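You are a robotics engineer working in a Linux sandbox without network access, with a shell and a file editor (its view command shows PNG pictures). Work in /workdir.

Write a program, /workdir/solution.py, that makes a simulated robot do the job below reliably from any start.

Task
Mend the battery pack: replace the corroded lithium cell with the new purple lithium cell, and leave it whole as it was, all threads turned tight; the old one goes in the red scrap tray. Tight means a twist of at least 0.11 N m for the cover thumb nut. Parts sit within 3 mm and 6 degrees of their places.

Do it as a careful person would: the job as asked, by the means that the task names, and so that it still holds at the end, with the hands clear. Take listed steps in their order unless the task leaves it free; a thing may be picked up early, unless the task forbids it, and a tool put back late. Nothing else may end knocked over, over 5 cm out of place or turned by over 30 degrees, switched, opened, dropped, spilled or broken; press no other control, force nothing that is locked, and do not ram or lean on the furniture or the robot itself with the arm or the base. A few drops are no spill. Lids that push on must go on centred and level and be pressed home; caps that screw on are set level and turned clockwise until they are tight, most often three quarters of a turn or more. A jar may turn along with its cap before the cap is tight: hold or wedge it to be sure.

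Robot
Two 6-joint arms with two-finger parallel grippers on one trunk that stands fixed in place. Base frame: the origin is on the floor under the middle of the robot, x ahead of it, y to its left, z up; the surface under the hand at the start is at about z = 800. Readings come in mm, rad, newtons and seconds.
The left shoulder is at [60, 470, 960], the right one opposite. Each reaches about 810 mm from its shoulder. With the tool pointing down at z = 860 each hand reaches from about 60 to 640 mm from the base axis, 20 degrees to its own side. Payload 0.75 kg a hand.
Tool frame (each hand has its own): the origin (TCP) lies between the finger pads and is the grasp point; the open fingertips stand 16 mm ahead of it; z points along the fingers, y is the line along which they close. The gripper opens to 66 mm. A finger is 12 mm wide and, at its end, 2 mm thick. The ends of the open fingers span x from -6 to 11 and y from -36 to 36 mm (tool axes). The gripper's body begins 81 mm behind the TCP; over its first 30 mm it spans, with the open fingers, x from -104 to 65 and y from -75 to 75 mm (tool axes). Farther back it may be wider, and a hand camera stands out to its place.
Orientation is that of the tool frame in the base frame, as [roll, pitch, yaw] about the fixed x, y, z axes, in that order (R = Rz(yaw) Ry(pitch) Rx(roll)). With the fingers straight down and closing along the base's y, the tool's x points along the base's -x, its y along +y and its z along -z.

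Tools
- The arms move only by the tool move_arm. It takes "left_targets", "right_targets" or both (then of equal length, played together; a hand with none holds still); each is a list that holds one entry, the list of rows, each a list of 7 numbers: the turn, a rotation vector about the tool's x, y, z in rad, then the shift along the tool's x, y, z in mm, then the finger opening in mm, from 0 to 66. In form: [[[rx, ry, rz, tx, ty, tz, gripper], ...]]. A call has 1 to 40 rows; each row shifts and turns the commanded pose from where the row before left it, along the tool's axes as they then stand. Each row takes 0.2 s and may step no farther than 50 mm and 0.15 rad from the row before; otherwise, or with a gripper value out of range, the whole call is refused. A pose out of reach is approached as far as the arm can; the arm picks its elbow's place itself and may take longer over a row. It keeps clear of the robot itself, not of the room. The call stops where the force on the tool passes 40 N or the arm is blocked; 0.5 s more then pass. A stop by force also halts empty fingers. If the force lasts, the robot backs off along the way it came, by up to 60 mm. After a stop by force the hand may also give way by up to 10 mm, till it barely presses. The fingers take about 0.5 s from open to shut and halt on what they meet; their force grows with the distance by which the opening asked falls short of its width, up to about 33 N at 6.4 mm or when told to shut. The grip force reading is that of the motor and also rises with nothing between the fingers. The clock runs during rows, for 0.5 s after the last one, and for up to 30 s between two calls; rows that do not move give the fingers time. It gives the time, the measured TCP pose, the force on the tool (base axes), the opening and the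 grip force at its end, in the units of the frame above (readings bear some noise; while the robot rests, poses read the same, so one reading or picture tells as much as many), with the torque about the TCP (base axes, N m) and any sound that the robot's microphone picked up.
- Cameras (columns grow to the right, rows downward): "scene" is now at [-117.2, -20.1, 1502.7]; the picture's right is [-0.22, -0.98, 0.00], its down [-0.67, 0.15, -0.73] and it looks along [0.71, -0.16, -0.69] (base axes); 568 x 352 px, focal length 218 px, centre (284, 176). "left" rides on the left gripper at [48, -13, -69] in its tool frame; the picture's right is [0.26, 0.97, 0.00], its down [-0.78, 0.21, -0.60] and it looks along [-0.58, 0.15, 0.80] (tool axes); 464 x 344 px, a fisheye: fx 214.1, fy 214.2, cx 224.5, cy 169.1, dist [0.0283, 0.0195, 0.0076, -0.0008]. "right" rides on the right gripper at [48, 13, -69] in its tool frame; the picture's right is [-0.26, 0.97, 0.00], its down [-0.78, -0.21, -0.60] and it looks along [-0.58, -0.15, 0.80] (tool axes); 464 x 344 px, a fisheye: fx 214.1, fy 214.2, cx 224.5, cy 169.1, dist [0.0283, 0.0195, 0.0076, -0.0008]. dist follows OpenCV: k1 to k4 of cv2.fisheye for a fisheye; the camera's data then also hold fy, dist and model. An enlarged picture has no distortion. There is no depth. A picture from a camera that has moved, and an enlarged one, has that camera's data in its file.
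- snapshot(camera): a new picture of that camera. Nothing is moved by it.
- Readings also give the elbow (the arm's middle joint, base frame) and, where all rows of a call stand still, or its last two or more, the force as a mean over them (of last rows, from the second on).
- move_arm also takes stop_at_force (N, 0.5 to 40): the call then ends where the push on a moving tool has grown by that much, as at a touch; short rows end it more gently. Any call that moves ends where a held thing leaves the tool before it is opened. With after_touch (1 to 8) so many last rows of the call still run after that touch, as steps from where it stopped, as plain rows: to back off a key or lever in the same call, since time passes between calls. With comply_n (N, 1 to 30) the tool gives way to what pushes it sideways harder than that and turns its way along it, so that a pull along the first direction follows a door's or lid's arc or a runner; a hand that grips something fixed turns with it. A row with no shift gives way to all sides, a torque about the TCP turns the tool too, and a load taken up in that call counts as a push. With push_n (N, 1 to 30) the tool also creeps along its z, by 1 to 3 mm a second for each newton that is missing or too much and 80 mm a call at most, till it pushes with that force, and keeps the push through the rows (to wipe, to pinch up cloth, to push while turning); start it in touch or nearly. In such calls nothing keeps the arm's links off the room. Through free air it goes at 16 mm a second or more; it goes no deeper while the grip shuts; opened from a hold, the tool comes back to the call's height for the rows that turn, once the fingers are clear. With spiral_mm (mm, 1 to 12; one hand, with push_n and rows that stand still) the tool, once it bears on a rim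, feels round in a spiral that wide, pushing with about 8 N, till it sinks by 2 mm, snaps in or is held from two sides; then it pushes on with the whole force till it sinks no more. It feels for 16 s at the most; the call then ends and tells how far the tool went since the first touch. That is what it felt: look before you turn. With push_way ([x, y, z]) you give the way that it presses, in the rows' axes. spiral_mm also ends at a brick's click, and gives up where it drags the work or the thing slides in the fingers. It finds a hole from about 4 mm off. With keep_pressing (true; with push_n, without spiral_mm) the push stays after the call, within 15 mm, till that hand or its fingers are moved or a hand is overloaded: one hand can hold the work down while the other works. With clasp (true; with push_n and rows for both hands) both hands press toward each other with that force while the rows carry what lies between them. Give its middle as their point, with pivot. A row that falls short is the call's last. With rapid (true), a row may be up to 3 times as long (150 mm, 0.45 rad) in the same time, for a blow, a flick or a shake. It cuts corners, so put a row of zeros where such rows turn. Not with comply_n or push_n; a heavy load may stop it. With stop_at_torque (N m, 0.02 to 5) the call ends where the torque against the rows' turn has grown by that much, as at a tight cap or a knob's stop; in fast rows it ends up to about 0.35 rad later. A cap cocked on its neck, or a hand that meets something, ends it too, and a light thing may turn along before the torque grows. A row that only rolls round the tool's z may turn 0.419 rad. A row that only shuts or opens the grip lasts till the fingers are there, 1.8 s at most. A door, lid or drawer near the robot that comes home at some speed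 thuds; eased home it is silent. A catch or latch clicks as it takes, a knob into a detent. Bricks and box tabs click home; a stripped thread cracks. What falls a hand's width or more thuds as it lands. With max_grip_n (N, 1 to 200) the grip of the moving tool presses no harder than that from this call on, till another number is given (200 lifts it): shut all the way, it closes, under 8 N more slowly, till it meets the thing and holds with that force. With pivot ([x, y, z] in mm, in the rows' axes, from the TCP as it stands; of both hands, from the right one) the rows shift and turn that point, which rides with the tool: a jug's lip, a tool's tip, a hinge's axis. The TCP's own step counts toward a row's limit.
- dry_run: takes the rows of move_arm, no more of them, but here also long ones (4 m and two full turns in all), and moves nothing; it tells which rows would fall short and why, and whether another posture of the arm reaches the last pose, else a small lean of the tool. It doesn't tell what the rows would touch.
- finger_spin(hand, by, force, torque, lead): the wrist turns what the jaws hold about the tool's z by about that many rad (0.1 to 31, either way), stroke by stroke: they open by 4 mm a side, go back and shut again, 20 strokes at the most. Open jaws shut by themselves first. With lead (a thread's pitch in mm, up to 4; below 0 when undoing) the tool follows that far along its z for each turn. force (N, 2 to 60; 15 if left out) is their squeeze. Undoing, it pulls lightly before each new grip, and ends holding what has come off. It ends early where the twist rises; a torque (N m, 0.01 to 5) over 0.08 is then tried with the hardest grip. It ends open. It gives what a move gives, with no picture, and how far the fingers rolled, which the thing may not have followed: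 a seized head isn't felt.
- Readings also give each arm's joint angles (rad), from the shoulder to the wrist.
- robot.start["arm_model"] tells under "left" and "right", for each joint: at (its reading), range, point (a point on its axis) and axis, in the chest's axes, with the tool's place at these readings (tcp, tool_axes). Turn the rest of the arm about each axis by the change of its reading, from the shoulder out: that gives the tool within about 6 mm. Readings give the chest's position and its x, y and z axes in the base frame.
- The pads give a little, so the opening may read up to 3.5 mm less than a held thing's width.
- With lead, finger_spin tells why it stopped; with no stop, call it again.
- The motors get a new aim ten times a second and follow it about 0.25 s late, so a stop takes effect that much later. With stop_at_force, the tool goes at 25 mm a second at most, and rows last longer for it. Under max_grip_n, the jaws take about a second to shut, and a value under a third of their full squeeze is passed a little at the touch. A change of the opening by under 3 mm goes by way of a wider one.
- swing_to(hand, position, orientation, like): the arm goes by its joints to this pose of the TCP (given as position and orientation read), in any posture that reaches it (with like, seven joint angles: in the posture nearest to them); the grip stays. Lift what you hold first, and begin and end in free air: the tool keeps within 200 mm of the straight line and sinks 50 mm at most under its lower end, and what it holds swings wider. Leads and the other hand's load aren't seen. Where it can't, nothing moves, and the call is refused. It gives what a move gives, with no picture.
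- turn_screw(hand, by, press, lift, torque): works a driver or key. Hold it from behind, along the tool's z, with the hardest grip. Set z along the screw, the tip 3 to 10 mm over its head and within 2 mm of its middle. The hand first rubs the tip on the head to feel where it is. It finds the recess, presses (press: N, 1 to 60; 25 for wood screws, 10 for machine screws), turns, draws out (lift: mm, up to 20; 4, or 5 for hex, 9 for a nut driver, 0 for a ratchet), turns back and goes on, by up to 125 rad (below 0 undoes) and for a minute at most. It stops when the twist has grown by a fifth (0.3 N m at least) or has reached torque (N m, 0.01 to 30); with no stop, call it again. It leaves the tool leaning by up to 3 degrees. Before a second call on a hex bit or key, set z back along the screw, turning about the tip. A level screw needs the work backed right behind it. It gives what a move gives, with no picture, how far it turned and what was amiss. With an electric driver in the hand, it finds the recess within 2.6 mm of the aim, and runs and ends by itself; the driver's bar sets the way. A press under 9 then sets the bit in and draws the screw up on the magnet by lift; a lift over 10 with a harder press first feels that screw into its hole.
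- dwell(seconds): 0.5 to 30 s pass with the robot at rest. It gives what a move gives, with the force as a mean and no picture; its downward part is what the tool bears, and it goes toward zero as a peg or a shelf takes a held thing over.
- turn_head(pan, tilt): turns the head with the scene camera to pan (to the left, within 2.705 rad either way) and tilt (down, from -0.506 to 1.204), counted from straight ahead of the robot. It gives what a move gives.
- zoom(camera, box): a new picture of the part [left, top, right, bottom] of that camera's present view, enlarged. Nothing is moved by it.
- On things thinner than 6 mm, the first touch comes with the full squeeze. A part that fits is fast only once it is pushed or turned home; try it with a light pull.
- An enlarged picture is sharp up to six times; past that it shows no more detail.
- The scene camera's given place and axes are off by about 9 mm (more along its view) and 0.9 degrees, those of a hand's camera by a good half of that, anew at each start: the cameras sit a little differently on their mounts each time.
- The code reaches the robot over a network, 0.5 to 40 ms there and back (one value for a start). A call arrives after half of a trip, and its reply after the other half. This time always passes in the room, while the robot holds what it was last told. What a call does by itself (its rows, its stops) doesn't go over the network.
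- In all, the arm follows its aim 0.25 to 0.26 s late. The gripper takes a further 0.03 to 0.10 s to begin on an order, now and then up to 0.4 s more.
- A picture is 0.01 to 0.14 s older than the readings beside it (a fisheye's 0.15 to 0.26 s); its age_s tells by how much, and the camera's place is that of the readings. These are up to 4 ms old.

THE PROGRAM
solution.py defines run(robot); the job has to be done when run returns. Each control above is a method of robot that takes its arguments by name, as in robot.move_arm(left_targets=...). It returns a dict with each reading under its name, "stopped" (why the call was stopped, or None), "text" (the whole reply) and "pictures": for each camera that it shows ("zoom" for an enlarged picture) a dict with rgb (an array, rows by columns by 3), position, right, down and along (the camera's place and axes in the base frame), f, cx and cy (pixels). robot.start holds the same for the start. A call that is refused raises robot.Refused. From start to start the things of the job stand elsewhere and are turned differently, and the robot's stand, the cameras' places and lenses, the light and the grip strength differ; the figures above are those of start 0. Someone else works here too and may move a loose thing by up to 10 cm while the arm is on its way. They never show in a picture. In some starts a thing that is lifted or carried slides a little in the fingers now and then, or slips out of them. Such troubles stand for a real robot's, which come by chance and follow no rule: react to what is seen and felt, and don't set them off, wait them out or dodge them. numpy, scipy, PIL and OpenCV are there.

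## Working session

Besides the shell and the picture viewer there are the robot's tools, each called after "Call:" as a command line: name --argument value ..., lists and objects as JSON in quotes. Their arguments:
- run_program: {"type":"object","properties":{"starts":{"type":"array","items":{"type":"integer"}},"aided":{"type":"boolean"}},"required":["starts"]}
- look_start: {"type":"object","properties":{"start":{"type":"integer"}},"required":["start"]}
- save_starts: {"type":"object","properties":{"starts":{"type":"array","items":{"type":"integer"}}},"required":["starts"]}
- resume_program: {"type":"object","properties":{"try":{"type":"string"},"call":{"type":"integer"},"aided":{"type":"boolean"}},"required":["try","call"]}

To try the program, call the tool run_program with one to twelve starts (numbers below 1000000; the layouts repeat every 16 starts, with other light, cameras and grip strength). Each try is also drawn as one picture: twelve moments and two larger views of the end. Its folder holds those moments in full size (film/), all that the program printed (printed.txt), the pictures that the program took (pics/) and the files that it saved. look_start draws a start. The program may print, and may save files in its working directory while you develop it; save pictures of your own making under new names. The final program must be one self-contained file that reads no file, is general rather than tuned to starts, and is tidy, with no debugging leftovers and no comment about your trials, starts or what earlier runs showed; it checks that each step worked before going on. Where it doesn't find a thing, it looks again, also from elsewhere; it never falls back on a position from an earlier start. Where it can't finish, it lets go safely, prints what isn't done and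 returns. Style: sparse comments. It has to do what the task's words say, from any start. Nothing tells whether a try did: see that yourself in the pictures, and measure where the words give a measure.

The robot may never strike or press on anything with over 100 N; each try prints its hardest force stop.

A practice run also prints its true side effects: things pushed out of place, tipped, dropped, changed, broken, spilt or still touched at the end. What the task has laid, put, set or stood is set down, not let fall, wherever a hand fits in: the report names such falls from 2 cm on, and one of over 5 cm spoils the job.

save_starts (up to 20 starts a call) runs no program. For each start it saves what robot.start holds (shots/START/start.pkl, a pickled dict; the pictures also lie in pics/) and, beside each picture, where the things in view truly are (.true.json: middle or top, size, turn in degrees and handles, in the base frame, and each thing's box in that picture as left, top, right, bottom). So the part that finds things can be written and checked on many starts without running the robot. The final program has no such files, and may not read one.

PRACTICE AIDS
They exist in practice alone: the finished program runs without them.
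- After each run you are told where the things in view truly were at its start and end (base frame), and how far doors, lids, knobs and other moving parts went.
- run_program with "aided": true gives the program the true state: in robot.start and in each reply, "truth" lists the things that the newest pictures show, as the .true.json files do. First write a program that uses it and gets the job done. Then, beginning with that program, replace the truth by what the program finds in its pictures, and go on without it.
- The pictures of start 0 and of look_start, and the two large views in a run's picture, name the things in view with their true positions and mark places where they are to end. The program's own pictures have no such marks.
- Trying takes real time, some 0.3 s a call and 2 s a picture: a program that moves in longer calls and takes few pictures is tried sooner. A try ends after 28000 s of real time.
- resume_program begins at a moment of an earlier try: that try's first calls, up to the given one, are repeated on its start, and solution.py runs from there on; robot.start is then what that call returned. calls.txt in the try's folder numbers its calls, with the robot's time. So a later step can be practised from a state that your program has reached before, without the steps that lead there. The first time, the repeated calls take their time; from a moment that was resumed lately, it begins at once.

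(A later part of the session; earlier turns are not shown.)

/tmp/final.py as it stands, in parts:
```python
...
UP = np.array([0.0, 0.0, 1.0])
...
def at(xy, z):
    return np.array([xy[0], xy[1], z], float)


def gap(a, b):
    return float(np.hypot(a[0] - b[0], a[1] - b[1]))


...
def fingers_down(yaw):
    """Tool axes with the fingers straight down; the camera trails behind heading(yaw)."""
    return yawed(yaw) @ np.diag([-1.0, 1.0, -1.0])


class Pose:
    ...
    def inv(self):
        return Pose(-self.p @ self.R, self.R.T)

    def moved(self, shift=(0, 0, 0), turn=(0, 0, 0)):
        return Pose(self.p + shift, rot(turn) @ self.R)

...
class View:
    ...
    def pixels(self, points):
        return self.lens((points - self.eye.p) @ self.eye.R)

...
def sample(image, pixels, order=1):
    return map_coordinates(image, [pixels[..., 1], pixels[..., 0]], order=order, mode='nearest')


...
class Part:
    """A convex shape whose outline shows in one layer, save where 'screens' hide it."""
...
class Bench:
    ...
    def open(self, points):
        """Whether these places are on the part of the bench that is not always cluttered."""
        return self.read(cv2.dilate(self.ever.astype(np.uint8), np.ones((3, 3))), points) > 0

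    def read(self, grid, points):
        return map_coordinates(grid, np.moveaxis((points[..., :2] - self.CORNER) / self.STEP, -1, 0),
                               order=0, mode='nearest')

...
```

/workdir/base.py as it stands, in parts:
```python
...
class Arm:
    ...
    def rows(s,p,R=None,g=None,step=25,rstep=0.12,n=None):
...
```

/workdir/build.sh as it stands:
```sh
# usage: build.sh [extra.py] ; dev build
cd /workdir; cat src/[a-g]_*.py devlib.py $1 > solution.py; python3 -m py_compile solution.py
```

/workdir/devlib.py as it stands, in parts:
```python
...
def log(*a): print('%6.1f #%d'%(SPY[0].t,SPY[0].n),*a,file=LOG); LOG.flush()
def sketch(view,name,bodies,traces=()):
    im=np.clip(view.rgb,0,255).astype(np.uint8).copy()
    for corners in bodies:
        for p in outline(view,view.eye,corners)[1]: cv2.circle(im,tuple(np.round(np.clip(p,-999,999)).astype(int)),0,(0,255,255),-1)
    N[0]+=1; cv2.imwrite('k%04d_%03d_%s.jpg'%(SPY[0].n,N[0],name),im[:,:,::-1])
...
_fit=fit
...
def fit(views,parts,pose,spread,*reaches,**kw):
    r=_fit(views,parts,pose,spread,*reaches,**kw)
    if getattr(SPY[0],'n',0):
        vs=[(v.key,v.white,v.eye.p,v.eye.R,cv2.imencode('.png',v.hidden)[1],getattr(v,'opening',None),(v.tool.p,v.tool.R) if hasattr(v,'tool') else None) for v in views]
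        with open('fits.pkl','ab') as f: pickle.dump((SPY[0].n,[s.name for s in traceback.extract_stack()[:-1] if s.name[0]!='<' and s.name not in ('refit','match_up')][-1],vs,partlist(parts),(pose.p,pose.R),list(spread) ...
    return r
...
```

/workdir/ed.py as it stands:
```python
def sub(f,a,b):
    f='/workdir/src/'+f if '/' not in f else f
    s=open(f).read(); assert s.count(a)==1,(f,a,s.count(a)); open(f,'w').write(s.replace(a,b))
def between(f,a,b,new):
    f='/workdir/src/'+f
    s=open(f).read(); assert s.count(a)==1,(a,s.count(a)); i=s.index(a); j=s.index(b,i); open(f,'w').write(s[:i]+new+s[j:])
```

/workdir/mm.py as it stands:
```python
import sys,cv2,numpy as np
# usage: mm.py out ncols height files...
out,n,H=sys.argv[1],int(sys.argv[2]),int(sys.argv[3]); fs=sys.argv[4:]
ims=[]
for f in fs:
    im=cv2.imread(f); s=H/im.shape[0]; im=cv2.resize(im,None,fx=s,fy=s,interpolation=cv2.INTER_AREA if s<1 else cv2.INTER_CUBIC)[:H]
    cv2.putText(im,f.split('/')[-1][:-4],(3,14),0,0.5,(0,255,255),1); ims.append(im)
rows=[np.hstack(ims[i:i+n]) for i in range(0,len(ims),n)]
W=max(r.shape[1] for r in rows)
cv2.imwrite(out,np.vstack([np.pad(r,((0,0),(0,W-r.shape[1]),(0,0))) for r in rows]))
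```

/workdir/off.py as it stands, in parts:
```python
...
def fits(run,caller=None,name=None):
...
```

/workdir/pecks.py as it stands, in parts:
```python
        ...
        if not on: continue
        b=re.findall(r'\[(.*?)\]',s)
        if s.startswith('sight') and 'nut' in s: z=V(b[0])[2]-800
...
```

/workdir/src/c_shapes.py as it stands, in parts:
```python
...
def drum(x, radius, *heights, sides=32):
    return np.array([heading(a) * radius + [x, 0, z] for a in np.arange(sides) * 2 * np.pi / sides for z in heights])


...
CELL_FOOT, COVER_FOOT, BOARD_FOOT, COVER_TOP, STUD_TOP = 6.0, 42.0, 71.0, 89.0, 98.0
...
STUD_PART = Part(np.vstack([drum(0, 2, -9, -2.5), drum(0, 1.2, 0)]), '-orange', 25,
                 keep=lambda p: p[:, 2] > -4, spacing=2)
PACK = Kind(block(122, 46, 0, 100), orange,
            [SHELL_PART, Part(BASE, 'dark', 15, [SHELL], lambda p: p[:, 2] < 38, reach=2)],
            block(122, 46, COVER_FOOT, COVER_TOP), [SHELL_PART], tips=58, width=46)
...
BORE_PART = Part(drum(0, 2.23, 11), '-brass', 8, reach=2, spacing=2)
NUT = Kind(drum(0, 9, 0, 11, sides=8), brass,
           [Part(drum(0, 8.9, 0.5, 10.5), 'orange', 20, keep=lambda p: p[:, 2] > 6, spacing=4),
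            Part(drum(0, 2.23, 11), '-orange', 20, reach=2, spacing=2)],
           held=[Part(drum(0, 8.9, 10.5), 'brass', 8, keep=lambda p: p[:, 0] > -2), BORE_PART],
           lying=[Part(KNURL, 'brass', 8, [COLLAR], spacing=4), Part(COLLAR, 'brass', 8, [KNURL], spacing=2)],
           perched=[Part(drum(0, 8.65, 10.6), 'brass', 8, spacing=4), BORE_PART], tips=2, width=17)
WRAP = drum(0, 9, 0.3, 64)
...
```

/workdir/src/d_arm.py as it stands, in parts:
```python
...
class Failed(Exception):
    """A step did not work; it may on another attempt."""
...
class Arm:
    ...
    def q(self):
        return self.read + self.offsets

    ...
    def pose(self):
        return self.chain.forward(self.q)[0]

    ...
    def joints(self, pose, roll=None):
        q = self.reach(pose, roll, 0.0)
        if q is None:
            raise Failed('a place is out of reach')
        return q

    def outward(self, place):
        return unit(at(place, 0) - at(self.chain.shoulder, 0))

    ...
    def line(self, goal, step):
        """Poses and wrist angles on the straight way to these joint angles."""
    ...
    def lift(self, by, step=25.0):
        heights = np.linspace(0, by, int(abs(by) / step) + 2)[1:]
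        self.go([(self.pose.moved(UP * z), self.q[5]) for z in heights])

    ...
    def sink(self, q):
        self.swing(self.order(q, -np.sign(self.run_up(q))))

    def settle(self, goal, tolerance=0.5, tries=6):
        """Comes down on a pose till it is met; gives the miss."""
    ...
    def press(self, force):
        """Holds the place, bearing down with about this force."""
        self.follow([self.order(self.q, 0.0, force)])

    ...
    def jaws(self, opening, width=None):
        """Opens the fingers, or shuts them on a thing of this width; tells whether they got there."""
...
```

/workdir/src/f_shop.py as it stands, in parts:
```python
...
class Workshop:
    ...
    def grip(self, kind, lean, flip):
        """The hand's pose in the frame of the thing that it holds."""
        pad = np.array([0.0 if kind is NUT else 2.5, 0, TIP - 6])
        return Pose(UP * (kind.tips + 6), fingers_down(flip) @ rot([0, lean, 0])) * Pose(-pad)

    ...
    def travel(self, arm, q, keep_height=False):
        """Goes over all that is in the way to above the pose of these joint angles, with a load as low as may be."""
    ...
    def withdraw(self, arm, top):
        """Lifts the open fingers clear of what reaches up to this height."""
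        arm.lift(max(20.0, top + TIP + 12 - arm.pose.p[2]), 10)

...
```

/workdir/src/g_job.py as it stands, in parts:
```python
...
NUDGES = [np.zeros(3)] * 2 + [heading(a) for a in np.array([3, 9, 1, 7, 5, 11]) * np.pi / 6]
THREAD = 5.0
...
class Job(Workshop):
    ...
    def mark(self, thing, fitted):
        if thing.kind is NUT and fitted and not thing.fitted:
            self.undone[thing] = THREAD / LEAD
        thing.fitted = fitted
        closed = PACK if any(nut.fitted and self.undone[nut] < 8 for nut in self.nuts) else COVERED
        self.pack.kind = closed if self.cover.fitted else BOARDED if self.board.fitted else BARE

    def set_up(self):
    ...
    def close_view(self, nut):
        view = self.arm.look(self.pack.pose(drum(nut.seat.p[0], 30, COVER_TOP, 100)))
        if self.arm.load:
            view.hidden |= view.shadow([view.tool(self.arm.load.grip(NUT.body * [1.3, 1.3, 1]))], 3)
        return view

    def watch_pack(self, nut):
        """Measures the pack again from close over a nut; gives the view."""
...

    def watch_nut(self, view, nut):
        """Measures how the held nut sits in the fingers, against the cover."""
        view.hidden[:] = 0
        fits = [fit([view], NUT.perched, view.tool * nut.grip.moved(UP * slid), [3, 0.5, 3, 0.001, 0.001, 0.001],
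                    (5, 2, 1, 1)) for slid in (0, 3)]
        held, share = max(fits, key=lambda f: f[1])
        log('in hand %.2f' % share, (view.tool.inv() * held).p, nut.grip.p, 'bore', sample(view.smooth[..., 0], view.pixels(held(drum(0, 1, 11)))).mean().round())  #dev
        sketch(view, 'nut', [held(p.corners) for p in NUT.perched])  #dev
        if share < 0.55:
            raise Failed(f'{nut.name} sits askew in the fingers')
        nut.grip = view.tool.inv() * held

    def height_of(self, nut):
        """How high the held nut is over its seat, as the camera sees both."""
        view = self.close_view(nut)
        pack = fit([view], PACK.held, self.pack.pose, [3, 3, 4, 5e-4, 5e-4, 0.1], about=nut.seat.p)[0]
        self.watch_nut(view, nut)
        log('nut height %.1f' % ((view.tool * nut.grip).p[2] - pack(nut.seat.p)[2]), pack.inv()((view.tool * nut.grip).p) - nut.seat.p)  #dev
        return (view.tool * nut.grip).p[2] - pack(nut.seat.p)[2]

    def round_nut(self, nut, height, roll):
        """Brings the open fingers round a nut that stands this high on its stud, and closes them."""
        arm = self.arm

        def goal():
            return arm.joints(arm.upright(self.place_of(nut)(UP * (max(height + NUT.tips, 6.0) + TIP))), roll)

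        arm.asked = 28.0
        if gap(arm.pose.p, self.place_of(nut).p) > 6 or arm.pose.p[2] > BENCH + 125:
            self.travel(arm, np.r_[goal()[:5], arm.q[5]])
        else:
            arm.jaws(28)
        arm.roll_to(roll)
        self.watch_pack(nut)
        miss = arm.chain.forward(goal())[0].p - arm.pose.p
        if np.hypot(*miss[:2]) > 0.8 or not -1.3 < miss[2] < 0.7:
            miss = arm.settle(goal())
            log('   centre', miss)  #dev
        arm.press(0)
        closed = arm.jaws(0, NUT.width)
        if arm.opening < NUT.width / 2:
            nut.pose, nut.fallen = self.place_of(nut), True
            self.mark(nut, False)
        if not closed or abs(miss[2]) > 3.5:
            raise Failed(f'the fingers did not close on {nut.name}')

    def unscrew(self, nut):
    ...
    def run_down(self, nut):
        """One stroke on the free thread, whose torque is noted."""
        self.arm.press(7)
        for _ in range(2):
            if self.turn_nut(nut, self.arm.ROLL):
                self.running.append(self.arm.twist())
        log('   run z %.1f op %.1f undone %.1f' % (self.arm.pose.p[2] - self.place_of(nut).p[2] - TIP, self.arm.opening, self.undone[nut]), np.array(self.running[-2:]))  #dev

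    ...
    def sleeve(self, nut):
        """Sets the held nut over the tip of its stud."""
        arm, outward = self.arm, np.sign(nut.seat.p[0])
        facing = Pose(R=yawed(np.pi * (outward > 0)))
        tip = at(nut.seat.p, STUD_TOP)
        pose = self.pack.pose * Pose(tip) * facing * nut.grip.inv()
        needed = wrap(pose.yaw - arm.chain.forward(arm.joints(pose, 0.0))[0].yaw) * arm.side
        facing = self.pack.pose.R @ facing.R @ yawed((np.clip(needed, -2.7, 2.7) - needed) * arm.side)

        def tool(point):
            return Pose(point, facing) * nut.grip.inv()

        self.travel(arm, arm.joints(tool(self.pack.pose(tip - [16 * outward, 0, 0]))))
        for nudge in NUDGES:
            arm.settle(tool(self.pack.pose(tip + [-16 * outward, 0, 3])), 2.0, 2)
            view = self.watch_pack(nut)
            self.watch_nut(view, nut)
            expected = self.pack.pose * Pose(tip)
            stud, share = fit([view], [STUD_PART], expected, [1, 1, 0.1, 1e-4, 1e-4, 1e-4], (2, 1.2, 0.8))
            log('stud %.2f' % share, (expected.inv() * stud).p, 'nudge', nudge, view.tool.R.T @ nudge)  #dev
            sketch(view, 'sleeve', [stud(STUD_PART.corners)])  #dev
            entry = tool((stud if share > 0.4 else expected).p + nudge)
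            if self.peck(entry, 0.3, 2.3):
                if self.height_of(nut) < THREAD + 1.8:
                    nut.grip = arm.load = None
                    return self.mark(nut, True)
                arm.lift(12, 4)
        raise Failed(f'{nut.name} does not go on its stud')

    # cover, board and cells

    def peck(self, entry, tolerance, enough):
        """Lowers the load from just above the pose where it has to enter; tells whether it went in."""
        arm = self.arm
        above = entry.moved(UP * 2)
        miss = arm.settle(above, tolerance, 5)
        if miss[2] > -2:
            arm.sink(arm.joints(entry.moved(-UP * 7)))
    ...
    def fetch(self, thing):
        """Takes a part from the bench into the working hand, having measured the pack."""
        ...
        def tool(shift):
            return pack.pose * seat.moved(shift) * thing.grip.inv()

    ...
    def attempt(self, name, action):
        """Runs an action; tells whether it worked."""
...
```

View /tmp/m.png

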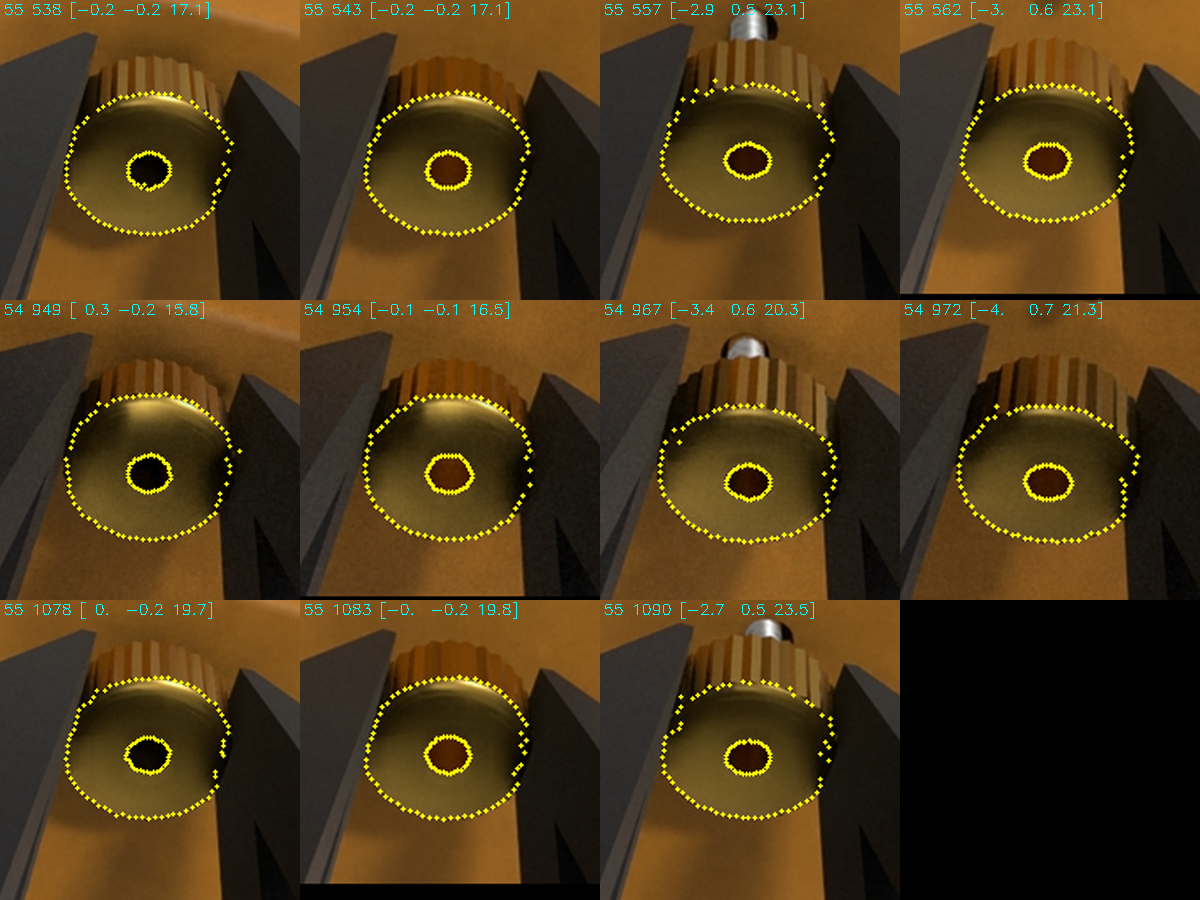

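```bash
cd /workdir && ls runs/041_start55 | grep -v "^k" | head; sed -n 538,558p runs/041_start55/calls.txt | cut -c1-260; grep -E "^ *[0-9.]+ #(108[0-9]|109[0-9]) " runs/041_start55/log.txt | cut -c1-150;  grep -E "^ *[0-9.]+ #(95[0-9]|96[0-9]|97[0-9]) " runs/041_start54/log.txt | cut -c1-150
```

```text
calls.txt
film
film.png
fits.pkl
log.txt
pics
printed.txt
solution.py
538 558.8 s zoom
539 560.2 s move_arm
540 561.0 s swing_to
541 561.8 s swing_to
542 562.5 s move_arm
543 562.5 s zoom
544 563.5 s swing_to
545 564.3 s swing_to
546 565.0 s swing_to
547 565.8 s swing_to
548 566.5 s swing_to
549 567.3 s swing_to
550 568.1 s swing_to
551 568.8 s swing_to
552 569.6 s swing_to
553 570.4 s swing_to
554 571.1 s swing_to
555 571.8 s move_arm
556 572.5 s move_arm
557 572.6 s zoom
558 574.0 s move_arm
 999.2 #1083    watch share 1.00 [-1.52  3.41  0.04] -0.5
 999.2 #1083 in hand 0.92 [-0.03 -0.17 19.81] [ 0.01 -0.19 19.73] bore 75.0
 999.2 #1083 stud 0.95 [-0.3  -0.75  0.  ] nudge [0. 0. 0.] [0. 0. 0.]
1003.3 #1088    peck miss [-0.1  -0.27 -0.56] depth 0.1 drift [ 0.36 -0.62]
1004.0 #1090 in hand 0.90 [-2.72  0.54 23.49] [-0.03 -0.17 19.81] bore 45.0
1004.0 #1090 nut height 4.7 [ 5.54 -0.99  4.7 ]
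1004.0 #1090 DATA 2 -1.44 -1.32 0.05 4.72 -0.7 0.17 -2.72 0.54 23.49
1007.7 #1095    watch share 1.00 [ 0.04 -0.1   0.03] 0.0
1007.7 #1095 in hand 0.93 [-2.73  0.57 23.51] [-2.72  0.54 23.49] bore 64.0
1007.7 #1095 stud 0.95 [-0.28 -0.78  0.  ] nudge [0. 0. 0.] [0. 0. 0.]
1010.3 #1098    peck miss [ 0.04 -0.14  0.55] depth 3.3 drift [ 0.12 -0.65]
 889.3 #954    watch share 1.00 [-2.93  5.53 -0.01] -0.6
 889.3 #954 in hand 0.97 [-0.15 -0.1  16.45] [ 0.29 -0.2  15.8 ] bore 78.0
 889.3 #954 stud 0.90 [0.6  0.28 0.01] nudge [0. 0. 0.] [0. 0. 0.]
 897.9 #965    peck miss [-0.21  0.22 -0.39] depth 1.5 drift [ 0.95 -1.35]
 898.6 #967 in hand 0.94 [-3.38  0.56 20.31] [-0.15 -0.1  16.45] bore 43.0
 898.6 #967 nut height 3.5 [6.76 2.34 3.48]
 898.6 #967 DATA 2 -0.77 1.31 1.45 3.48 -1.65 0.17 -3.38 0.56 20.31
 902.4 #972    watch share 1.00 [ 0.08 -0.03  0.  ] -0.0
 902.4 #972 in hand 0.89 [-4.    0.67 21.25] [-3.38  0.56 20.31] bore 56.0
 902.4 #972 stud 1.00 [0.61 0.26 0.01] nudge [0. 0. 0.] [0. 0. 0.]
 906.4 #977    peck miss [0.01 0.26 0.44] depth 5.3 drift [-0.28  0.22]
 907.1 #979 in hand 0.89 [-3.84  0.71 21.04] [-4.    0.67 21.25] bore 59.0
 907.1 #979 nut height 3.9 [1.34 0.65 3.86]
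 907.1 #979 DATA 2 -0.42 0.64 5.27 3.86 0.31 -0.14 -3.84 0.71 21.04
```

```bash
cd /workdir && python3 - <<'E'
import re,glob,numpy as np
import matplotlib; matplotlib.use('Agg'); import matplotlib.pyplot as plt
fig,ax=plt.subplots(2,4,figsize=(14,7))
for i,r in enumerate(sorted(glob.glob('runs/041*'))):
    L=open(r+'/log.txt').read().split('\n'); hov=None
    for l in L:
        if 'in hand' in l: prev=hov; hov=(np.array(re.findall(r'\[(.*?)\]',l)[0].split(),float),float(l.split()[-1]))
        if 'DATA' in l:
            a=np.array(l.split()[3:],float); n=int(a[0])-1
            if prev[0][1]>.3: continue
            hit=hov[1]<25
            ax[n,i].scatter(a[1],a[2],c='g' if hit else 'r'); ax[n,i].annotate('%.0f/%.0f/%.0f'%(a[3],a[4],hov[1]),a[1:3],fontsize=8); ax[n,i].set_title(r[-2:]+' nut %d'%(n+1)); ax[n,i].set_xlim(-2,2.4); ax[n,i].set_ylim(-1.7,1.7); ax[n,i].grid(True)
plt.tight_layout(); plt.savefig('/tmp/m.png',dpi=90)
E
```

```text
Traceback (most recent call last):
  File "<stdin>", line 2, in <module>
ModuleNotFoundError: No module named 'matplotlib'
```

```bash
cd /workdir && cat > /tmp/plot.py <<'E'
import re,glob,sys,numpy as np,cv2
runs=sorted(glob.glob('runs/%s*'%sys.argv[1]))
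im=np.full((600,350*len(runs),3),255,np.uint8)
for i,r in enumerate(runs):
    L=open(r+'/log.txt').read().split('\n'); hov=None
    for n in (0,1):
        cv2.line(im,(350*i+10,150+300*n),(350*i+340,150+300*n),(200,200,200)); cv2.line(im,(350*i+160,10+300*n),(350*i+160,290+300*n),(200,200,200)); cv2.circle(im,(350*i+160,150+300*n),80,(200,200,200))
        cv2.putText(im,r[-2:]+' nut %d'%(n+1),(350*i+5,15+300*n),0,.45,(0,0,0))
    for l in L:
        if 'in hand' in l: prev=hov; hov=(np.array(re.findall(r'\[(.*?)\]',l)[0].split(),float),float(l.split()[-1]))
        if 'DATA' in l:
            a=np.array(l.split()[3:],float); n=int(a[0])-1
            if prev[0][1]>.3: continue
            p=(int(350*i+160+80*a[1]),int(150+300*n-80*a[2]))
            cv2.circle(im,p,5,(0,160,0) if hov[1]<22 else (255,0,0) if hov[0][1]>.35 else (0,0,255),-1); cv2.putText(im,'%.0f/%.0f/%.0f'%(a[3],a[4],hov[1]),(p[0]-22,p[1]-7),0,.33,(0,0,0))
cv2.imwrite('/tmp/m.png',im)
E
python3 /tmp/plot.py 041
```

```text
(no output)
```

View /tmp/m.png

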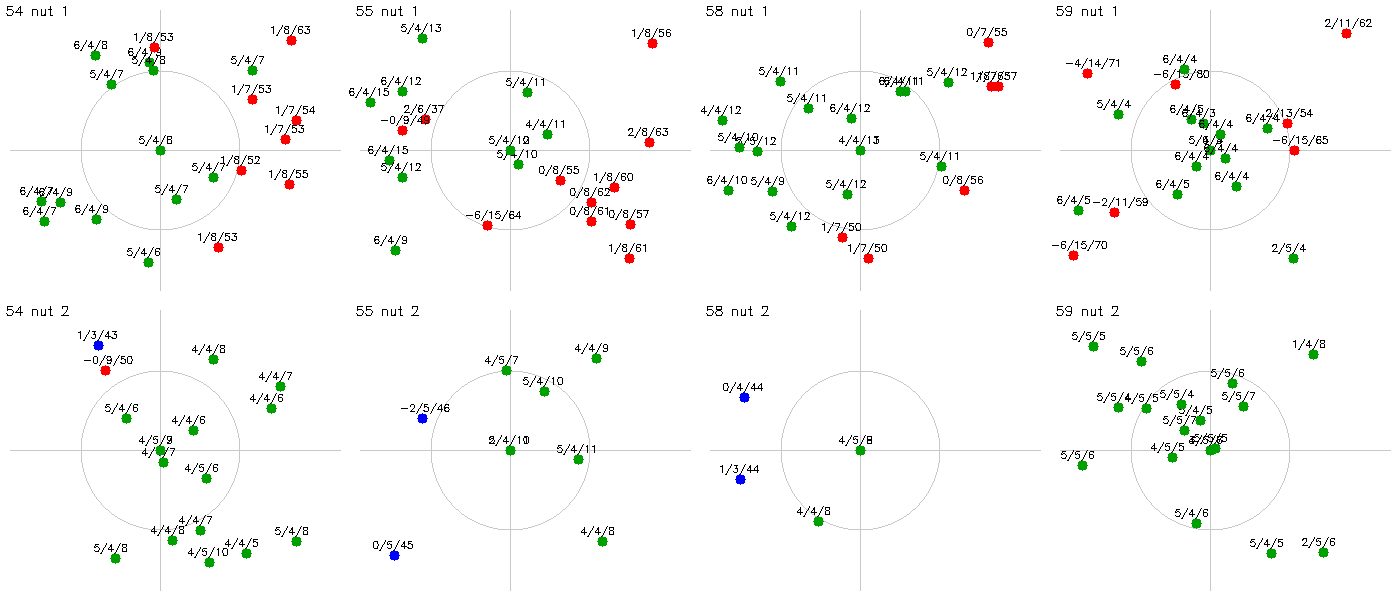

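```bash
cd /workdir && cat > /tmp/flex6.py <<'E'
exec(open('/workdir/off.py').read())
H=NUT.perched
for run,lo,hi in [('041_start55',300,352),('041_start55',530,620),('041_start54',945,1000),('041_start55',1076,1110),('040_start55',640,690)]:
    seen=set()
    for r in fits(run,['watch_nut']):
        if not lo<=r.n<=hi or r.n in seen: continue
        seen.add(r.n); v=r.views[0]; v.hidden[:]=0
        R0=fingers_down(0); g0=v.tool.inv()*r.pose
        out=[]
        for sy in (.5,.1):
            held,sh=_fit([v],H,v.tool*Pose([0,0,17],g0.R),[3,sy,3,1e-3,.15,1e-3],(5,2,1,1),about=UP*11)
            g=v.tool.inv()*held; out+=[g.p,'%.2f tilt %.1f'%(sh,np.degrees(g.R[0,2]))]
        print(run[-2:],r.n,'fixed',(v.tool.inv()*r.result).p,'%.2f'%r.share,'free',*out)
E
python3 /tmp/flex6.py; grep -E "peck|NOTE|REFUS" runs/041_start59/log.txt | head -30 | cut -c1-170
```

```text
55 300 fixed [-0.64 -0.14 15.57] 0.99 free [-1.61  0.02 16.43] 0.99 tilt 2.6 [-1.56  0.01 16.38] 0.99 tilt 2.6
55 309 fixed [-0.75 -0.13 15.69] 0.96 free [-1.68  0.02 16.52] 0.96 tilt 2.6 [-1.64  0.01 16.47] 0.96 tilt 2.6
55 314 fixed [-2.05  0.16 17.48] 1.00 free [-0.98 -0.03 16.47] 1.00 tilt -1.7 [-1.05 -0.01 16.55] 1.00 tilt -1.6
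55 327 fixed [-1.74  0.13 17.09] 0.85 free [-0.68 -0.06 16.17] 0.85 tilt -2.4 [-0.82 -0.01 16.34] 0.86 tilt -2.3
55 333 fixed [-2.    0.15 17.46] 0.99 free [-1.25 -0.   16.76] 0.99 tilt -1.1 [-1.26 -0.   16.76] 0.99 tilt -1.1
55 346 fixed [-0.66 -0.13 15.69] 0.98 free [-1.34 -0.03 16.29] 0.97 tilt 2.1 [-1.4  -0.01 16.35] 0.97 tilt 2.2
55 351 fixed [-2.19  0.23 17.82] 1.00 free [-0.92  0.01 16.62] 1.00 tilt -2.2 [-0.9  0.  16.6] 1.00 tilt -2.2
55 538 fixed [-0.2  -0.15 17.09] 0.97 free [-1.12 -0.01 17.88] 0.93 tilt 2.6 [-1.14 -0.   17.91] 0.94 tilt 2.7
55 543 fixed [-0.21 -0.17 17.13] 0.94 free [-1.41  0.03 18.23] 0.97 tilt 2.9 [-1.35  0.01 18.16] 0.97 tilt 2.8
55 557 fixed [-2.89  0.53 23.06] 0.91 free [-0.72  0.15 20.89] 0.89 tilt -4.0 [-0.19  0.04 20.26] 0.86 tilt -4.8
55 562 fixed [-2.98  0.57 23.14] 0.96 free [-0.67  0.15 20.83] 0.95 tilt -4.1 [-0.29  0.06 20.37] 0.95 tilt -4.6
55 574 fixed [-3.07  0.53 23.27] 0.84 free [-0.58  0.11 20.71] 0.82 tilt -4.5 [-0.36  0.05 20.47] 0.80 tilt -4.9
55 579 fixed [-3.29  0.61 23.6 ] 0.94 free [-0.43  0.08 20.52] 0.90 tilt -4.4 [-0.18  0.03 20.23] 0.90 tilt -4.8
55 589 fixed [-3.08  0.57 23.31] 0.88 free [-0.4   0.07 20.49] 0.85 tilt -4.6 [-0.18  0.03 20.23] 0.85 tilt -4.9
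55 594 fixed [-3.11  0.57 23.37] 0.94 free [-0.54  0.11 20.67] 0.92 tilt -4.3 [-0.34  0.05 20.45] 0.92 tilt -4.6
55 608 fixed [-2.92  0.54 23.08] 0.83 free [-0.35  0.09 20.48] 0.81 tilt -4.8 [-0.1   0.03 20.19] 0.79 tilt -5.3
55 614 fixed [-3.1   0.57 23.36] 0.96 free [-0.35  0.08 20.45] 0.97 tilt -4.6 [-0.17  0.03 20.23] 0.96 tilt -4.8
54 949 fixed [ 0.29 -0.2  15.8 ] 0.95 free [-0.92 -0.03 17.03] 0.96 tilt 2.8 [-0.98 -0.02 17.09] 0.96 tilt 2.9
54 954 fixed [-0.15 -0.1  16.45] 0.97 free [-0.36 -0.08 16.65] 0.96 tilt 0.7 [-0.53 -0.04 16.85] 0.96 tilt 1.0
54 967 fixed [-3.38  0.56 20.31] 0.94 free [ 0.86 -0.06 16.01] 0.93 tilt -8.5 [ 0.74 -0.03 16.17] 0.93 tilt -8.4
54 972 fixed [-4.    0.67 21.25] 0.89 free [ 0.83 -0.   16.11] 0.95 tilt -8.9 [ 0.83 -0.   16.12] 0.95 tilt -8.9
54 979 fixed [-3.84  0.71 21.04] 0.89 free [ 0.77 -0.   16.19] 0.89 tilt -8.9 [ 0.76 -0.   16.2 ] 0.89 tilt -8.9
54 984 fixed [-3.63  0.66 20.65] 0.88 free [ 0.55  0.03 16.46] 0.97 tilt -8.4 [ 0.6   0.02 16.4 ] 0.97 tilt -8.4
54 992 fixed [-4.17  0.74 21.58] 0.89 free [ 0.38  0.05 16.68] 0.90 tilt -8.4 [ 0.49  0.03 16.54] 0.91 tilt -8.5
54 997 fixed [-3.95  0.71 21.16] 0.89 free [ 0.94 -0.03 15.95] 0.95 tilt -9.0 [ 0.86 -0.02 16.04] 0.95 tilt -8.9
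55 1078 fixed [ 0.01 -0.19 19.73] 0.93 free [-1.03 -0.   20.74] 0.94 tilt 2.1 [-1.02 -0.   20.73] 0.94 tilt 2.1
55 1083 fixed [-0.03 -0.17 19.81] 0.92 free [-1.4   0.08 21.18] 0.94 tilt 2.6 [-1.14  0.03 20.89] 0.94 tilt 2.2
55 1090 fixed [-2.72  0.54 23.49] 0.90 free [-0.07  0.08 20.7 ] 0.87 tilt -4.9 [ 0.18  0.02 20.41] 0.87 tilt -5.3
55 1095 fixed [-2.73  0.57 23.51] 0.93 free [-0.04  0.07 20.66] 0.92 tilt -4.8 [ 0.24  0.01 20.33] 0.93 tilt -5.2
55 1102 fixed [-2.81  0.58 23.59] 0.86 free [-0.1   0.07 20.67] 0.89 tilt -4.7 [ 0.1   0.01 20.4 ] 0.83 tilt -4.7
55 1107 fixed [-2.85  0.59 23.69] 0.96 free [-0.07  0.08 20.66] 0.93 tilt -4.7 [ 0.12  0.03 20.44] 0.94 tilt -5.0
55 648 fixed [-1.54  0.43 20.89] 1.00 free [-0.44  0.07 19.23] 0.99 tilt 0.4 [-0.27  0.03 19.04] 0.99 tilt 0.2
55 660 fixed [-1.67  0.47 21.09] 1.00 free [-0.3   0.05 19.07] 1.00 tilt 0.3 [-0.18  0.02 18.94] 1.00 tilt 0.1
55 676 fixed [-1.78  0.49 21.22] 1.00 free [-0.33  0.04 19.1 ] 1.00 tilt 0.3 [-0.22  0.02 18.99] 1.00 tilt 0.1
55 684 fixed [-1.82  0.49 21.32] 1.00 free [-0.32  0.03 19.12] 1.00 tilt 0.2 [-0.24  0.01 19.04] 1.00 tilt 0.1
 385.2 #332    peck miss [0.41 0.36 0.31] depth 5.0 drift [-0.42 -0.77]
 393.7 #344    peck miss [-0.19  0.14 -0.13] depth 6.1 drift [0.23 0.99]
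 403.9 #358    peck miss [ 0.06 -0.15  0.21] depth 2.1 drift [ 0.47 -1.25]
 412.6 #370    peck miss [ 0.26 -0.01 -0.83] depth -2.4 drift [ 1.1  -2.83]
 422.7 #384    peck miss [-0.2  -0.16 -0.58] depth 2.5 drift [ 0.32 -1.46]
 429.8 #394    peck miss [ 0.23 -0.12  0.64] depth 6.0 drift [-0.54 -0.07]
 437.6 #405    peck miss [-0.13  0.1  -0.76] depth 2.2 drift [ 1.05 -1.61]
 446.9 #418    peck miss [-0.61  1.44 -4.17] depth -6.2 drift [ 0.61 -1.44]
 455.4 #430    peck miss [ 0.16 -0.08 -2.21] depth -4.2 drift [-0.16  0.08]
 463.2 #441    peck miss [-0.55  1.4  -4.18] depth -6.2 drift [ 0.55 -1.4 ]
 471.1 #452    peck miss [-0.6   2.86 -3.91] depth -5.9 drift [ 0.6  -2.86]
 536.6 #514    peck miss [-0.08  0.4  -0.3 ] depth 4.0 drift [-0.21  0.58]
 546.8 #528    peck miss [ 0.22 -0.01  0.06] depth 4.9 drift [-0.19 -0.52]
 553.9 #538    peck miss [ 0.19  0.11 -0.18] depth 5.1 drift [-0.21  0.19]
 566.3 #555    peck miss [-0.18 -0.23 -0.4 ] depth 4.9 drift [-0.11 -0.19]
 576.5 #569    peck miss [ 0.2  -0.   -0.61] depth 4.4 drift [-0.08  0.29]
 585.1 #581    peck miss [ 0.14 -0.25  0.37] depth 5.0 drift [-0.51  0.44]
 598.4 #599    peck miss [ 0.2  -0.17  0.03] depth 4.6 drift [-1.    0.45]
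 607.1 #611    peck miss [ 0.24  0.05 -0.13] depth 5.3 drift [-0.44  1.03]
 614.2 #621    peck miss [-0.02 -0.26 -0.46] depth 4.7 drift [-0.35  0.63]
 628.3 #640    peck miss [0.23 0.03 0.12] depth 4.8 drift [-0.32 -0.17]
 636.2 #651    peck miss [ 0.17 -0.2   0.04] depth 1.0 drift [ 1.05 -0.43]
 699.6 #711    peck miss [-0.02  0.02  0.26] depth 4.8 drift [-0.17 -0.04]
 708.2 #723    peck miss [-0.01 -0.19 -0.03] depth 6.2 drift [ 0.12 -0.53]
 716.9 #735    peck miss [0.04 0.04 0.09] depth 6.1 drift [-0.54  0.45]
 724.0 #745    peck miss [ 0.16  0.03 -0.77] depth 6.0 drift [0.5  0.07]
 737.3 #763    peck miss [ 0.53  0.62 -0.32] depth 5.9 drift [-0.3 -0. ]
 746.7 #776    peck miss [ 0.22 -0.08 -0.4 ] depth 6.2 drift [0.05 0.68]
 757.0 #790    peck miss [-0.14 -0.18  1.06] depth 6.4 drift [0.06 0.77]
 765.6 #802    peck miss [-0.1   0.16 -0.44] depth 2.1 drift [ 1.19 -1.78]
```

```bash
cd /workdir && grep -E "^ *[0-9.]+ #(3[4-9][0-9]|4[0-6][0-9]) " runs/041_start59/log.txt | grep -vE "stud|watch share 1" | cut -c8-130 | head -60; ls runs/041_start59/k0{346,360,372,407,420,443}*nut* ; python3 mm.py /tmp/m.png 3 330 $(ls runs/041_start59/k0{346,360,372,407,420,443}*nut*)
```

```text
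#344    peck miss [-0.19  0.14 -0.13] depth 6.1 drift [0.23 0.99]
#346 in hand 0.94 [-0.38 -0.06 16.13] [-1.07  0.11 17.24] bore 4.0
#346 nut height 4.2 [-0.67 -0.23  4.2 ]
#346 DATA 1 0.72 0.27 6.06 4.2 -0.9 -0.48 -0.38 -0.06 16.13
#351 in hand 0.95 [-1.51  0.28 17.79] [-0.38 -0.06 16.13] bore 63.0
#358    peck miss [ 0.06 -0.15  0.21] depth 2.1 drift [ 0.47 -1.25]
#360 in hand 0.88 [ 0.93 -0.38 13.97] [-1.51  0.28 17.79] bore 62.0
#360 nut height 10.7 [ 6.26 -1.35 10.65]
#360 DATA 1 1.7 1.46 2.08 10.65 1.33 -0.14 0.93 -0.38 13.97
#365 in hand 0.88 [ 1.03 -0.63 12.92] [ 0.93 -0.38 13.97] bore 68.0
#370    peck miss [ 0.26 -0.01 -0.83] depth -2.4 drift [ 1.1  -2.83]
#372 in hand 0.88 [ 0.59 -0.57 13.06] [ 1.03 -0.63 12.92] bore 59.0
#372 nut height 11.2 [ 0.98  0.74 11.2 ]
#372 DATA 1 -1.19 -0.78 -2.44 11.2 3.02 -0.35 0.59 -0.57 13.06
#377    watch share 0.99 [ 0.12 -0.94 -0.02] 0.2
#377 in hand 0.87 [ 0.73 -0.62 12.75] [ 0.59 -0.57 13.06] bore 71.0
#384    peck miss [-0.2  -0.16 -0.58] depth 2.5 drift [ 0.32 -1.46]
#386 in hand 0.93 [-0.77 -0.25 14.59] [ 0.73 -0.62 12.75] bore 4.0
#386 nut height 4.7 [ 0.79 -0.27  4.74]
#386 DATA 1 1.04 -1.35 2.49 4.74 1.49 0.06 -0.77 -0.25 14.59
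#391 in hand 0.94 [-1.94  0.05 16.31] [-0.77 -0.25 14.59] bore 62.0
#394    peck miss [ 0.23 -0.12  0.64] depth 6.0 drift [-0.54 -0.07]
#396 in hand 0.91 [-1.44 -0.05 15.51] [-1.94  0.05 16.31] bore 5.0
#396 nut height 4.1 [ 0.91 -0.75  4.09]
#396 DATA 1 -0.41 -0.55 6.02 4.09 -0.08 0.54 -1.44 -0.05 15.51
#402 in hand 0.96 [-1.99  0.08 16.37] [-1.44 -0.05 15.51] bore 64.0
#405    peck miss [-0.13  0.1  -0.76] depth 2.2 drift [ 1.05 -1.61]
#408 in hand 0.80 [ 2.47 -1.02  9.3 ] [-1.99  0.08 16.37] bore 54.0
#408 nut height 13.2 [ 7.64 -0.66 13.24]
#408 DATA 1 0.97 0.33 2.22 13.24 1.82 -0.61 2.47 -1.02 9.3
#414 in hand 0.81 [ 3.15 -1.24  8.26] [ 2.47 -1.02  9.3 ] bore 76.0
#418    peck miss [-0.61  1.44 -4.17] depth -6.2 drift [ 0.61 -1.44]
#420 in hand 0.79 [ 3.02 -1.18  8.26] [ 3.15 -1.24  8.26] bore 80.0
#420 nut height 15.4 [ 0.25 -1.71 15.36]
#420 DATA 1 -0.43 0.82 -6.17 15.36 1.56 -0.22 3.02 -1.18 8.26
#426 in hand 0.80 [ 2.89 -1.17  8.5 ] [ 3.02 -1.18  8.26] bore 73.0
#430    peck miss [ 0.16 -0.08 -2.21] depth -4.2 drift [-0.16  0.08]
#432 in hand 0.80 [ 2.96 -1.2   8.36] [ 2.89 -1.17  8.5 ] bore 71.0
#432 nut height 13.6 [-2.27 -1.73 13.6 ]
#432 DATA 1 -1.53 0.96 -4.21 13.6 -0.1 0.14 2.96 -1.2 8.36
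#437 in hand 0.82 [ 2.91 -1.16  8.48] [ 2.96 -1.2   8.36] bore 74.0
#441    peck miss [-0.55  1.4  -4.18] depth -6.2 drift [ 0.55 -1.4 ]
#443 in hand 0.80 [ 2.93 -1.17  8.39] [ 2.91 -1.16  8.48] bore 65.0
#443 nut height 15.2 [ 1.65 -0.85 15.16]
#443 DATA 1 1.05 0.0 -6.18 15.16 1.52 -0.17 2.93 -1.17 8.39
#448 in hand 0.78 [ 2.96 -1.16  8.37] [ 2.93 -1.17  8.39] bore 73.0
#452    peck miss [-0.6   2.86 -3.91] depth -5.9 drift [ 0.6  -2.86]
#455 in hand 0.79 [ 2.92 -1.17  8.38] [ 2.96 -1.16  8.37] bore 70.0
#455 nut height 15.2 [ 1.38  0.41 15.24]
#455 DATA 1 -1.71 -1.32 -5.91 15.24 2.94 0.15 2.92 -1.17 8.38
#460 regard thumb nut 1 share 0.83 [ 4.05  0.94 -4.58] [ 0.07 -6.88 -0.01] grip [-1.15 -0.24 12.94]
#462 put thumb nut 1 [368.  48. 800.] yaw 112.5 height 2.3
runs/041_start59/k0346_040_nut.jpg
runs/041_start59/k0360_044_nut.jpg
runs/041_start59/k0372_048_nut.jpg
runs/041_start59/k0420_064_nut.jpg
runs/041_start59/k0443_072_nut.jpgls: cannot access 'runs/041_start59/k0407*nut*': No such file or directory
ls: cannot access 'runs/041_start59/k0407*nut*': No such file or directory
```

View /tmp/m.png

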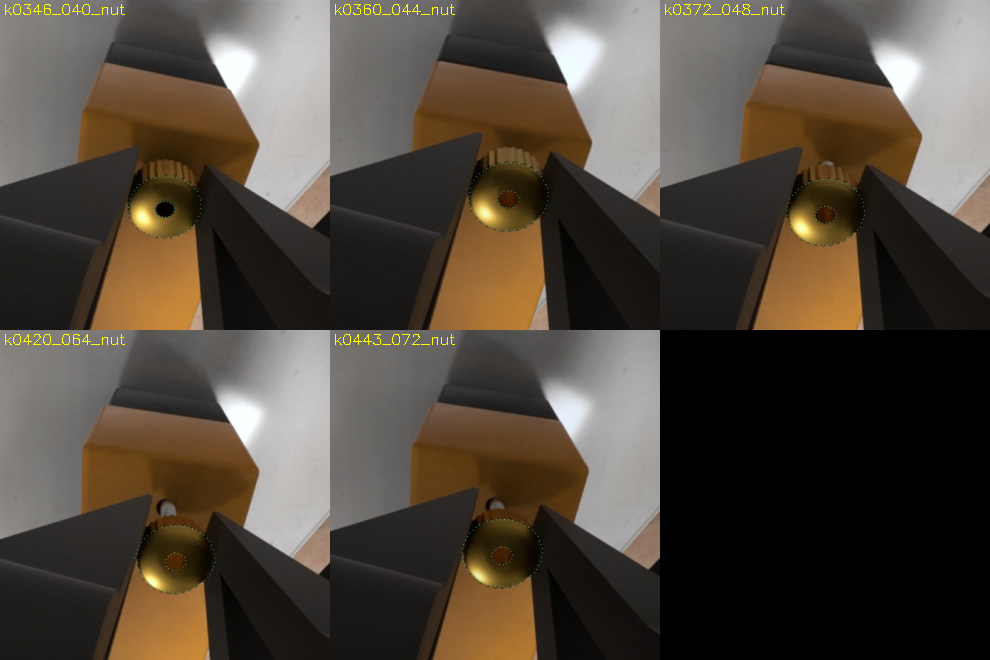

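```bash
cd /workdir && cat > /tmp/flex7.py <<'E'
exec(open('/workdir/off.py').read())
D=[]
for run in ['041_start54','041_start55','041_start58','041_start59','040_start88','040_start57','040_start67','040_start60','037_start49']:
    pk=None; seen=set(); k=0
    for r in fits(run,['watch_nut','height_of']):
        if r.caller=='height_of': pk=r; continue
        if pk is None or pk.n!=r.n or r.n in seen: continue
        seen.add(r.n); v=r.views[0]; v.hidden[:]=0
        ring=lambda rad:sample(v.smooth[...,0],v.pixels(r.result(drum(0,rad,11))))
        b=ring(1).mean()
        if b<22:
            k+=1
            if k<5: D.append((run,r,pk.result)); print(run[-2:],'%.0f/%.0f'%(b,np.median(ring(5))),end=' ')
print()
for R,z1,z2 in ((8.65,10.6,10.6),(8.6,10.2,10.9),(8.6,10.0,10.9),(8.5,10.0,11),(8.55,9.9,11),(8.6,9.8,11),(8.5,9.7,11)):
    H=[Part(drum(0,R,z1,z2),'brass',8,spacing=4),BORE_PART]; rows=[]
    for run,r,pk in D:
        v=r.views[0]; g0=v.tool.inv()*r.pose
        held,sh=_fit([v],H,v.tool*Pose([0,0,17],g0.R),[3,.15,3,1e-3,.15,1e-3],(5,2,1,1),about=UP*11)
        g=v.tool.inv()*held; q=pk.inv()(held.p)
        rows.append([g.p[1],np.degrees((v.tool.R[:,0]*[1,1,0])@held.R[:,2]),q[2]-89,abs(q[0])-47,sh])
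    A=np.array(rows); print(R,z1,z2,'y,tilt,h,x,share',A.mean(0),A.std(0))
E
python3 /tmp/flex7.py
```

```text
54 8/105 54 9/97 54 7/96 54 8/96 55 10/118 55 15/131 55 15/129 55 13/124 58 11/104 58 11/104 58 11/106 58 12/108 59 4/84 59 4/91 59 4/81 59 5/90 88 5/61 88 3/56 57 3/55 57 7/76 67 7/94 67 7/65 60 4/77 60 4/115 49 3/88 49 5/66 
8.65 10.6 10.6 y,tilt,h,x,share [ 0.05  1.93  3.43 -0.56  0.94] [0.05 0.58 0.27 0.73 0.04]
8.6 10.2 10.9 y,tilt,h,x,share [ 0.05  0.03  3.41 -0.24  0.94] [0.06 0.53 0.21 0.75 0.04]
8.6 10.0 10.9 y,tilt,h,x,share [ 0.07 -0.42  3.34 -0.24  0.94] [0.06 0.52 0.19 0.75 0.04]
8.5 10.0 11 y,tilt,h,x,share [-0.01 -0.33  3.78  0.05  0.94] [0.06 0.53 0.17 0.73 0.04]
8.55 9.9 11 y,tilt,h,x,share [ 0.04 -0.79  3.49 -0.08  0.94] [0.06 0.54 0.18 0.76 0.04]
8.6 9.8 11 y,tilt,h,x,share [ 0.1  -1.2   3.16 -0.23  0.94] [0.06 0.53 0.19 0.77 0.04]
8.5 9.7 11 y,tilt,h,x,share [ 0.02 -0.94  3.64  0.01  0.94] [0.06 0.55 0.2  0.75 0.04]
```

```bash
cd /workdir && python3 - <<'E'
from ed import *
sub('c_shapes.py',"Part(drum(0, 8.65, 10.6), 'brass', 8, spacing=4)","Part(drum(0, 8.45, 10.1, 11), 'brass', 8, spacing=4)")
between('g_job.py','    def watch_nut(','    def round_nut(','''    def watch_nut(self, view, nut):
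        """Measures where the foot of the held nut is; it may have slid or tipped in the fingers."""
        view.hidden[:] = 0
        fits = [fit([view], NUT.perched, view.tool * Pose(nut.grip.p * [1, 0, 1] + UP * slid, nut.grip.R),
                    [3, 0.15, 3, 0.001, 0.15, 0.001], (5, 2, 1, 1), UP * 11) for slid in (0, 3)]
        held, share = max(fits, key=lambda f: f[1])
        log('in hand %.2f' % share, (view.tool.inv() * held).p, nut.grip.p, 'tilt %.1f' % np.degrees(view.tool.R[:, 0] * [1, 1, 0] @ held.R[:, 2]), 'bore', sample(view.smooth[..., 0], view.pixels(held(drum(0, 1, 11)))).mean().round())  #dev
        sketch(view, 'nut', [held(p.corners) for p in NUT.perched])  #dev
        if share < 0.55:
            raise Failed(f'{nut.name} sits askew in the fingers')
        nut.grip = Pose(view.tool.inv()(held.p), nut.grip.R)

    def on_stud(self, nut):
        """Whether the held nut has come down on its thread, as the camera sees both."""
        view = self.close_view(nut)
        pack = fit([view], PACK.held, self.pack.pose, [3, 3, 4, 5e-4, 5e-4, 0.1], about=nut.seat.p)[0]
        self.watch_nut(view, nut)
        foot, seat = view.tool(nut.grip.p), pack(nut.seat.p)
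        log('nut height %.1f' % (foot[2] - seat[2]), pack.inv()(foot) - nut.seat.p)  #dev
        return foot[2] - seat[2] < THREAD + 1 and gap(foot, seat) < 4

''')
between('g_job.py','''        self.travel(arm, arm.joints(tool(self.pack.pose(tip - [16 * outward, 0, 0]))))''','    # cover, board','''        def beside(height):
            return tool(self.pack.pose(at(tip - [16 * outward, 0, 0], height)))

        self.travel(arm, arm.joints(beside(STUD_TOP)))
        for nudge in NUDGES[:5]:
            arm.settle(beside(STUD_TOP + 3), 2.0, 2)
            if nudge is not NUDGES[0] or True:
                arm.sink(arm.joints(beside(COVER_TOP - 6)))
                arm.settle(beside(STUD_TOP + 3), 2.0, 2)
            view = self.watch_pack(nut)
            self.watch_nut(view, nut)
            expected = self.pack.pose * Pose(tip)
            stud, share = fit([view], [STUD_PART], expected, [1, 1, 0.1, 1e-4, 1e-4, 1e-4], (2, 1.2, 0.8))
            log('stud %.2f' % share, (expected.inv() * stud).p, 'nudge', nudge, view.tool.R.T @ nudge)  #dev
            sketch(view, 'sleeve', [stud(STUD_PART.corners)])  #dev
            entry = tool((stud if share > 0.4 else expected).p + nudge - 0.4 * arm.outward(expected.p))
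            if self.peck(entry, 0.3, 2.3):
                if self.on_stud(nut):
                    nut.grip = arm.load = None
                    return self.mark(nut, True)
                arm.lift(16, 4)
        raise Failed(f'{nut.name} does not go on its stud')

''')
E
grep -n "if nudge is not" -B3 -A4 src/g_job.py
```

```text
273-        self.travel(arm, arm.joints(beside(STUD_TOP)))
274-        for nudge in NUDGES[:5]:
275-            arm.settle(beside(STUD_TOP + 3), 2.0, 2)
276:            if nudge is not NUDGES[0] or True:
277-                arm.sink(arm.joints(beside(COVER_TOP - 6)))
278-                arm.settle(beside(STUD_TOP + 3), 2.0, 2)
279-            view = self.watch_pack(nut)
280-            self.watch_nut(view, nut)
```

```bash
cd /workdir && python3 - <<'E'
from ed import *
sub('g_job.py','''        for nudge in NUDGES[:5]:
            arm.settle(beside(STUD_TOP + 3), 2.0, 2)
            if nudge is not NUDGES[0] or True:
                arm.sink(arm.joints(beside(COVER_TOP - 6)))
                arm.settle(beside(STUD_TOP + 3), 2.0, 2)
            view = self.watch_pack(nut)
            self.watch_nut(view, nut)
''','''        for nudge in NUDGES[:1] + NUDGES[:6]:
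            arm.settle(beside(STUD_TOP + 3), 2.0, 2)
            view = self.watch_pack(nut)
            if self.watch_nut(view, nut) > 0.07:
                arm.sink(arm.joints(beside(COVER_TOP - 8)))  # pressing it on the cover levels it
                continue
''')
sub('g_job.py','''        """Measures where the foot of the held nut is; it may have slid or tipped in the fingers."""''','''        """Measures where the foot of the held nut is, which may have slid; gives how far it has tipped."""''')
sub('g_job.py','''        nut.grip = Pose(view.tool.inv()(held.p), nut.grip.R)
''','''        nut.grip = Pose(view.tool.inv()(held.p), nut.grip.R)
        return held.tilt
''')
E
cat > /tmp/h1.py <<'E'
def main(job,k):
    rng=np.random.default_rng(int(abs(job.arms[0].read[0])*1e4))
    job.set_up(); arm=job.arm
    job.unscrew(job.nuts[0]); job.unscrew(job.nuts[1])
    peck=job.peck
    for rep in range(4):
        for nut in job.nuts:
            left=[rep%2]
            def mypeck(entry,tol,enough):
                d=np.zeros(3)
                if left[0]: d[0]=rng.choice([-2.8,2.8]); log('SPOIL',d[0]); left[0]-=1
                return peck(entry.moved(entry.R@d),tol,enough)
            job.peck=mypeck
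            def go():
                job.fetch(nut); job.sleeve(nut); log('SLEEVED')
                job.run_down(nut); arm.press(0); arm.jaws(28); job.withdraw(arm,job.pack.top)
                if rep<3: job.undone[nut]-=2; job.unscrew(nut)
            if not job.attempt('sleeve',go): job.attempt('recover',job.recover)
E
sh build.sh /tmp/h1.py
```

```text
(no output)
```

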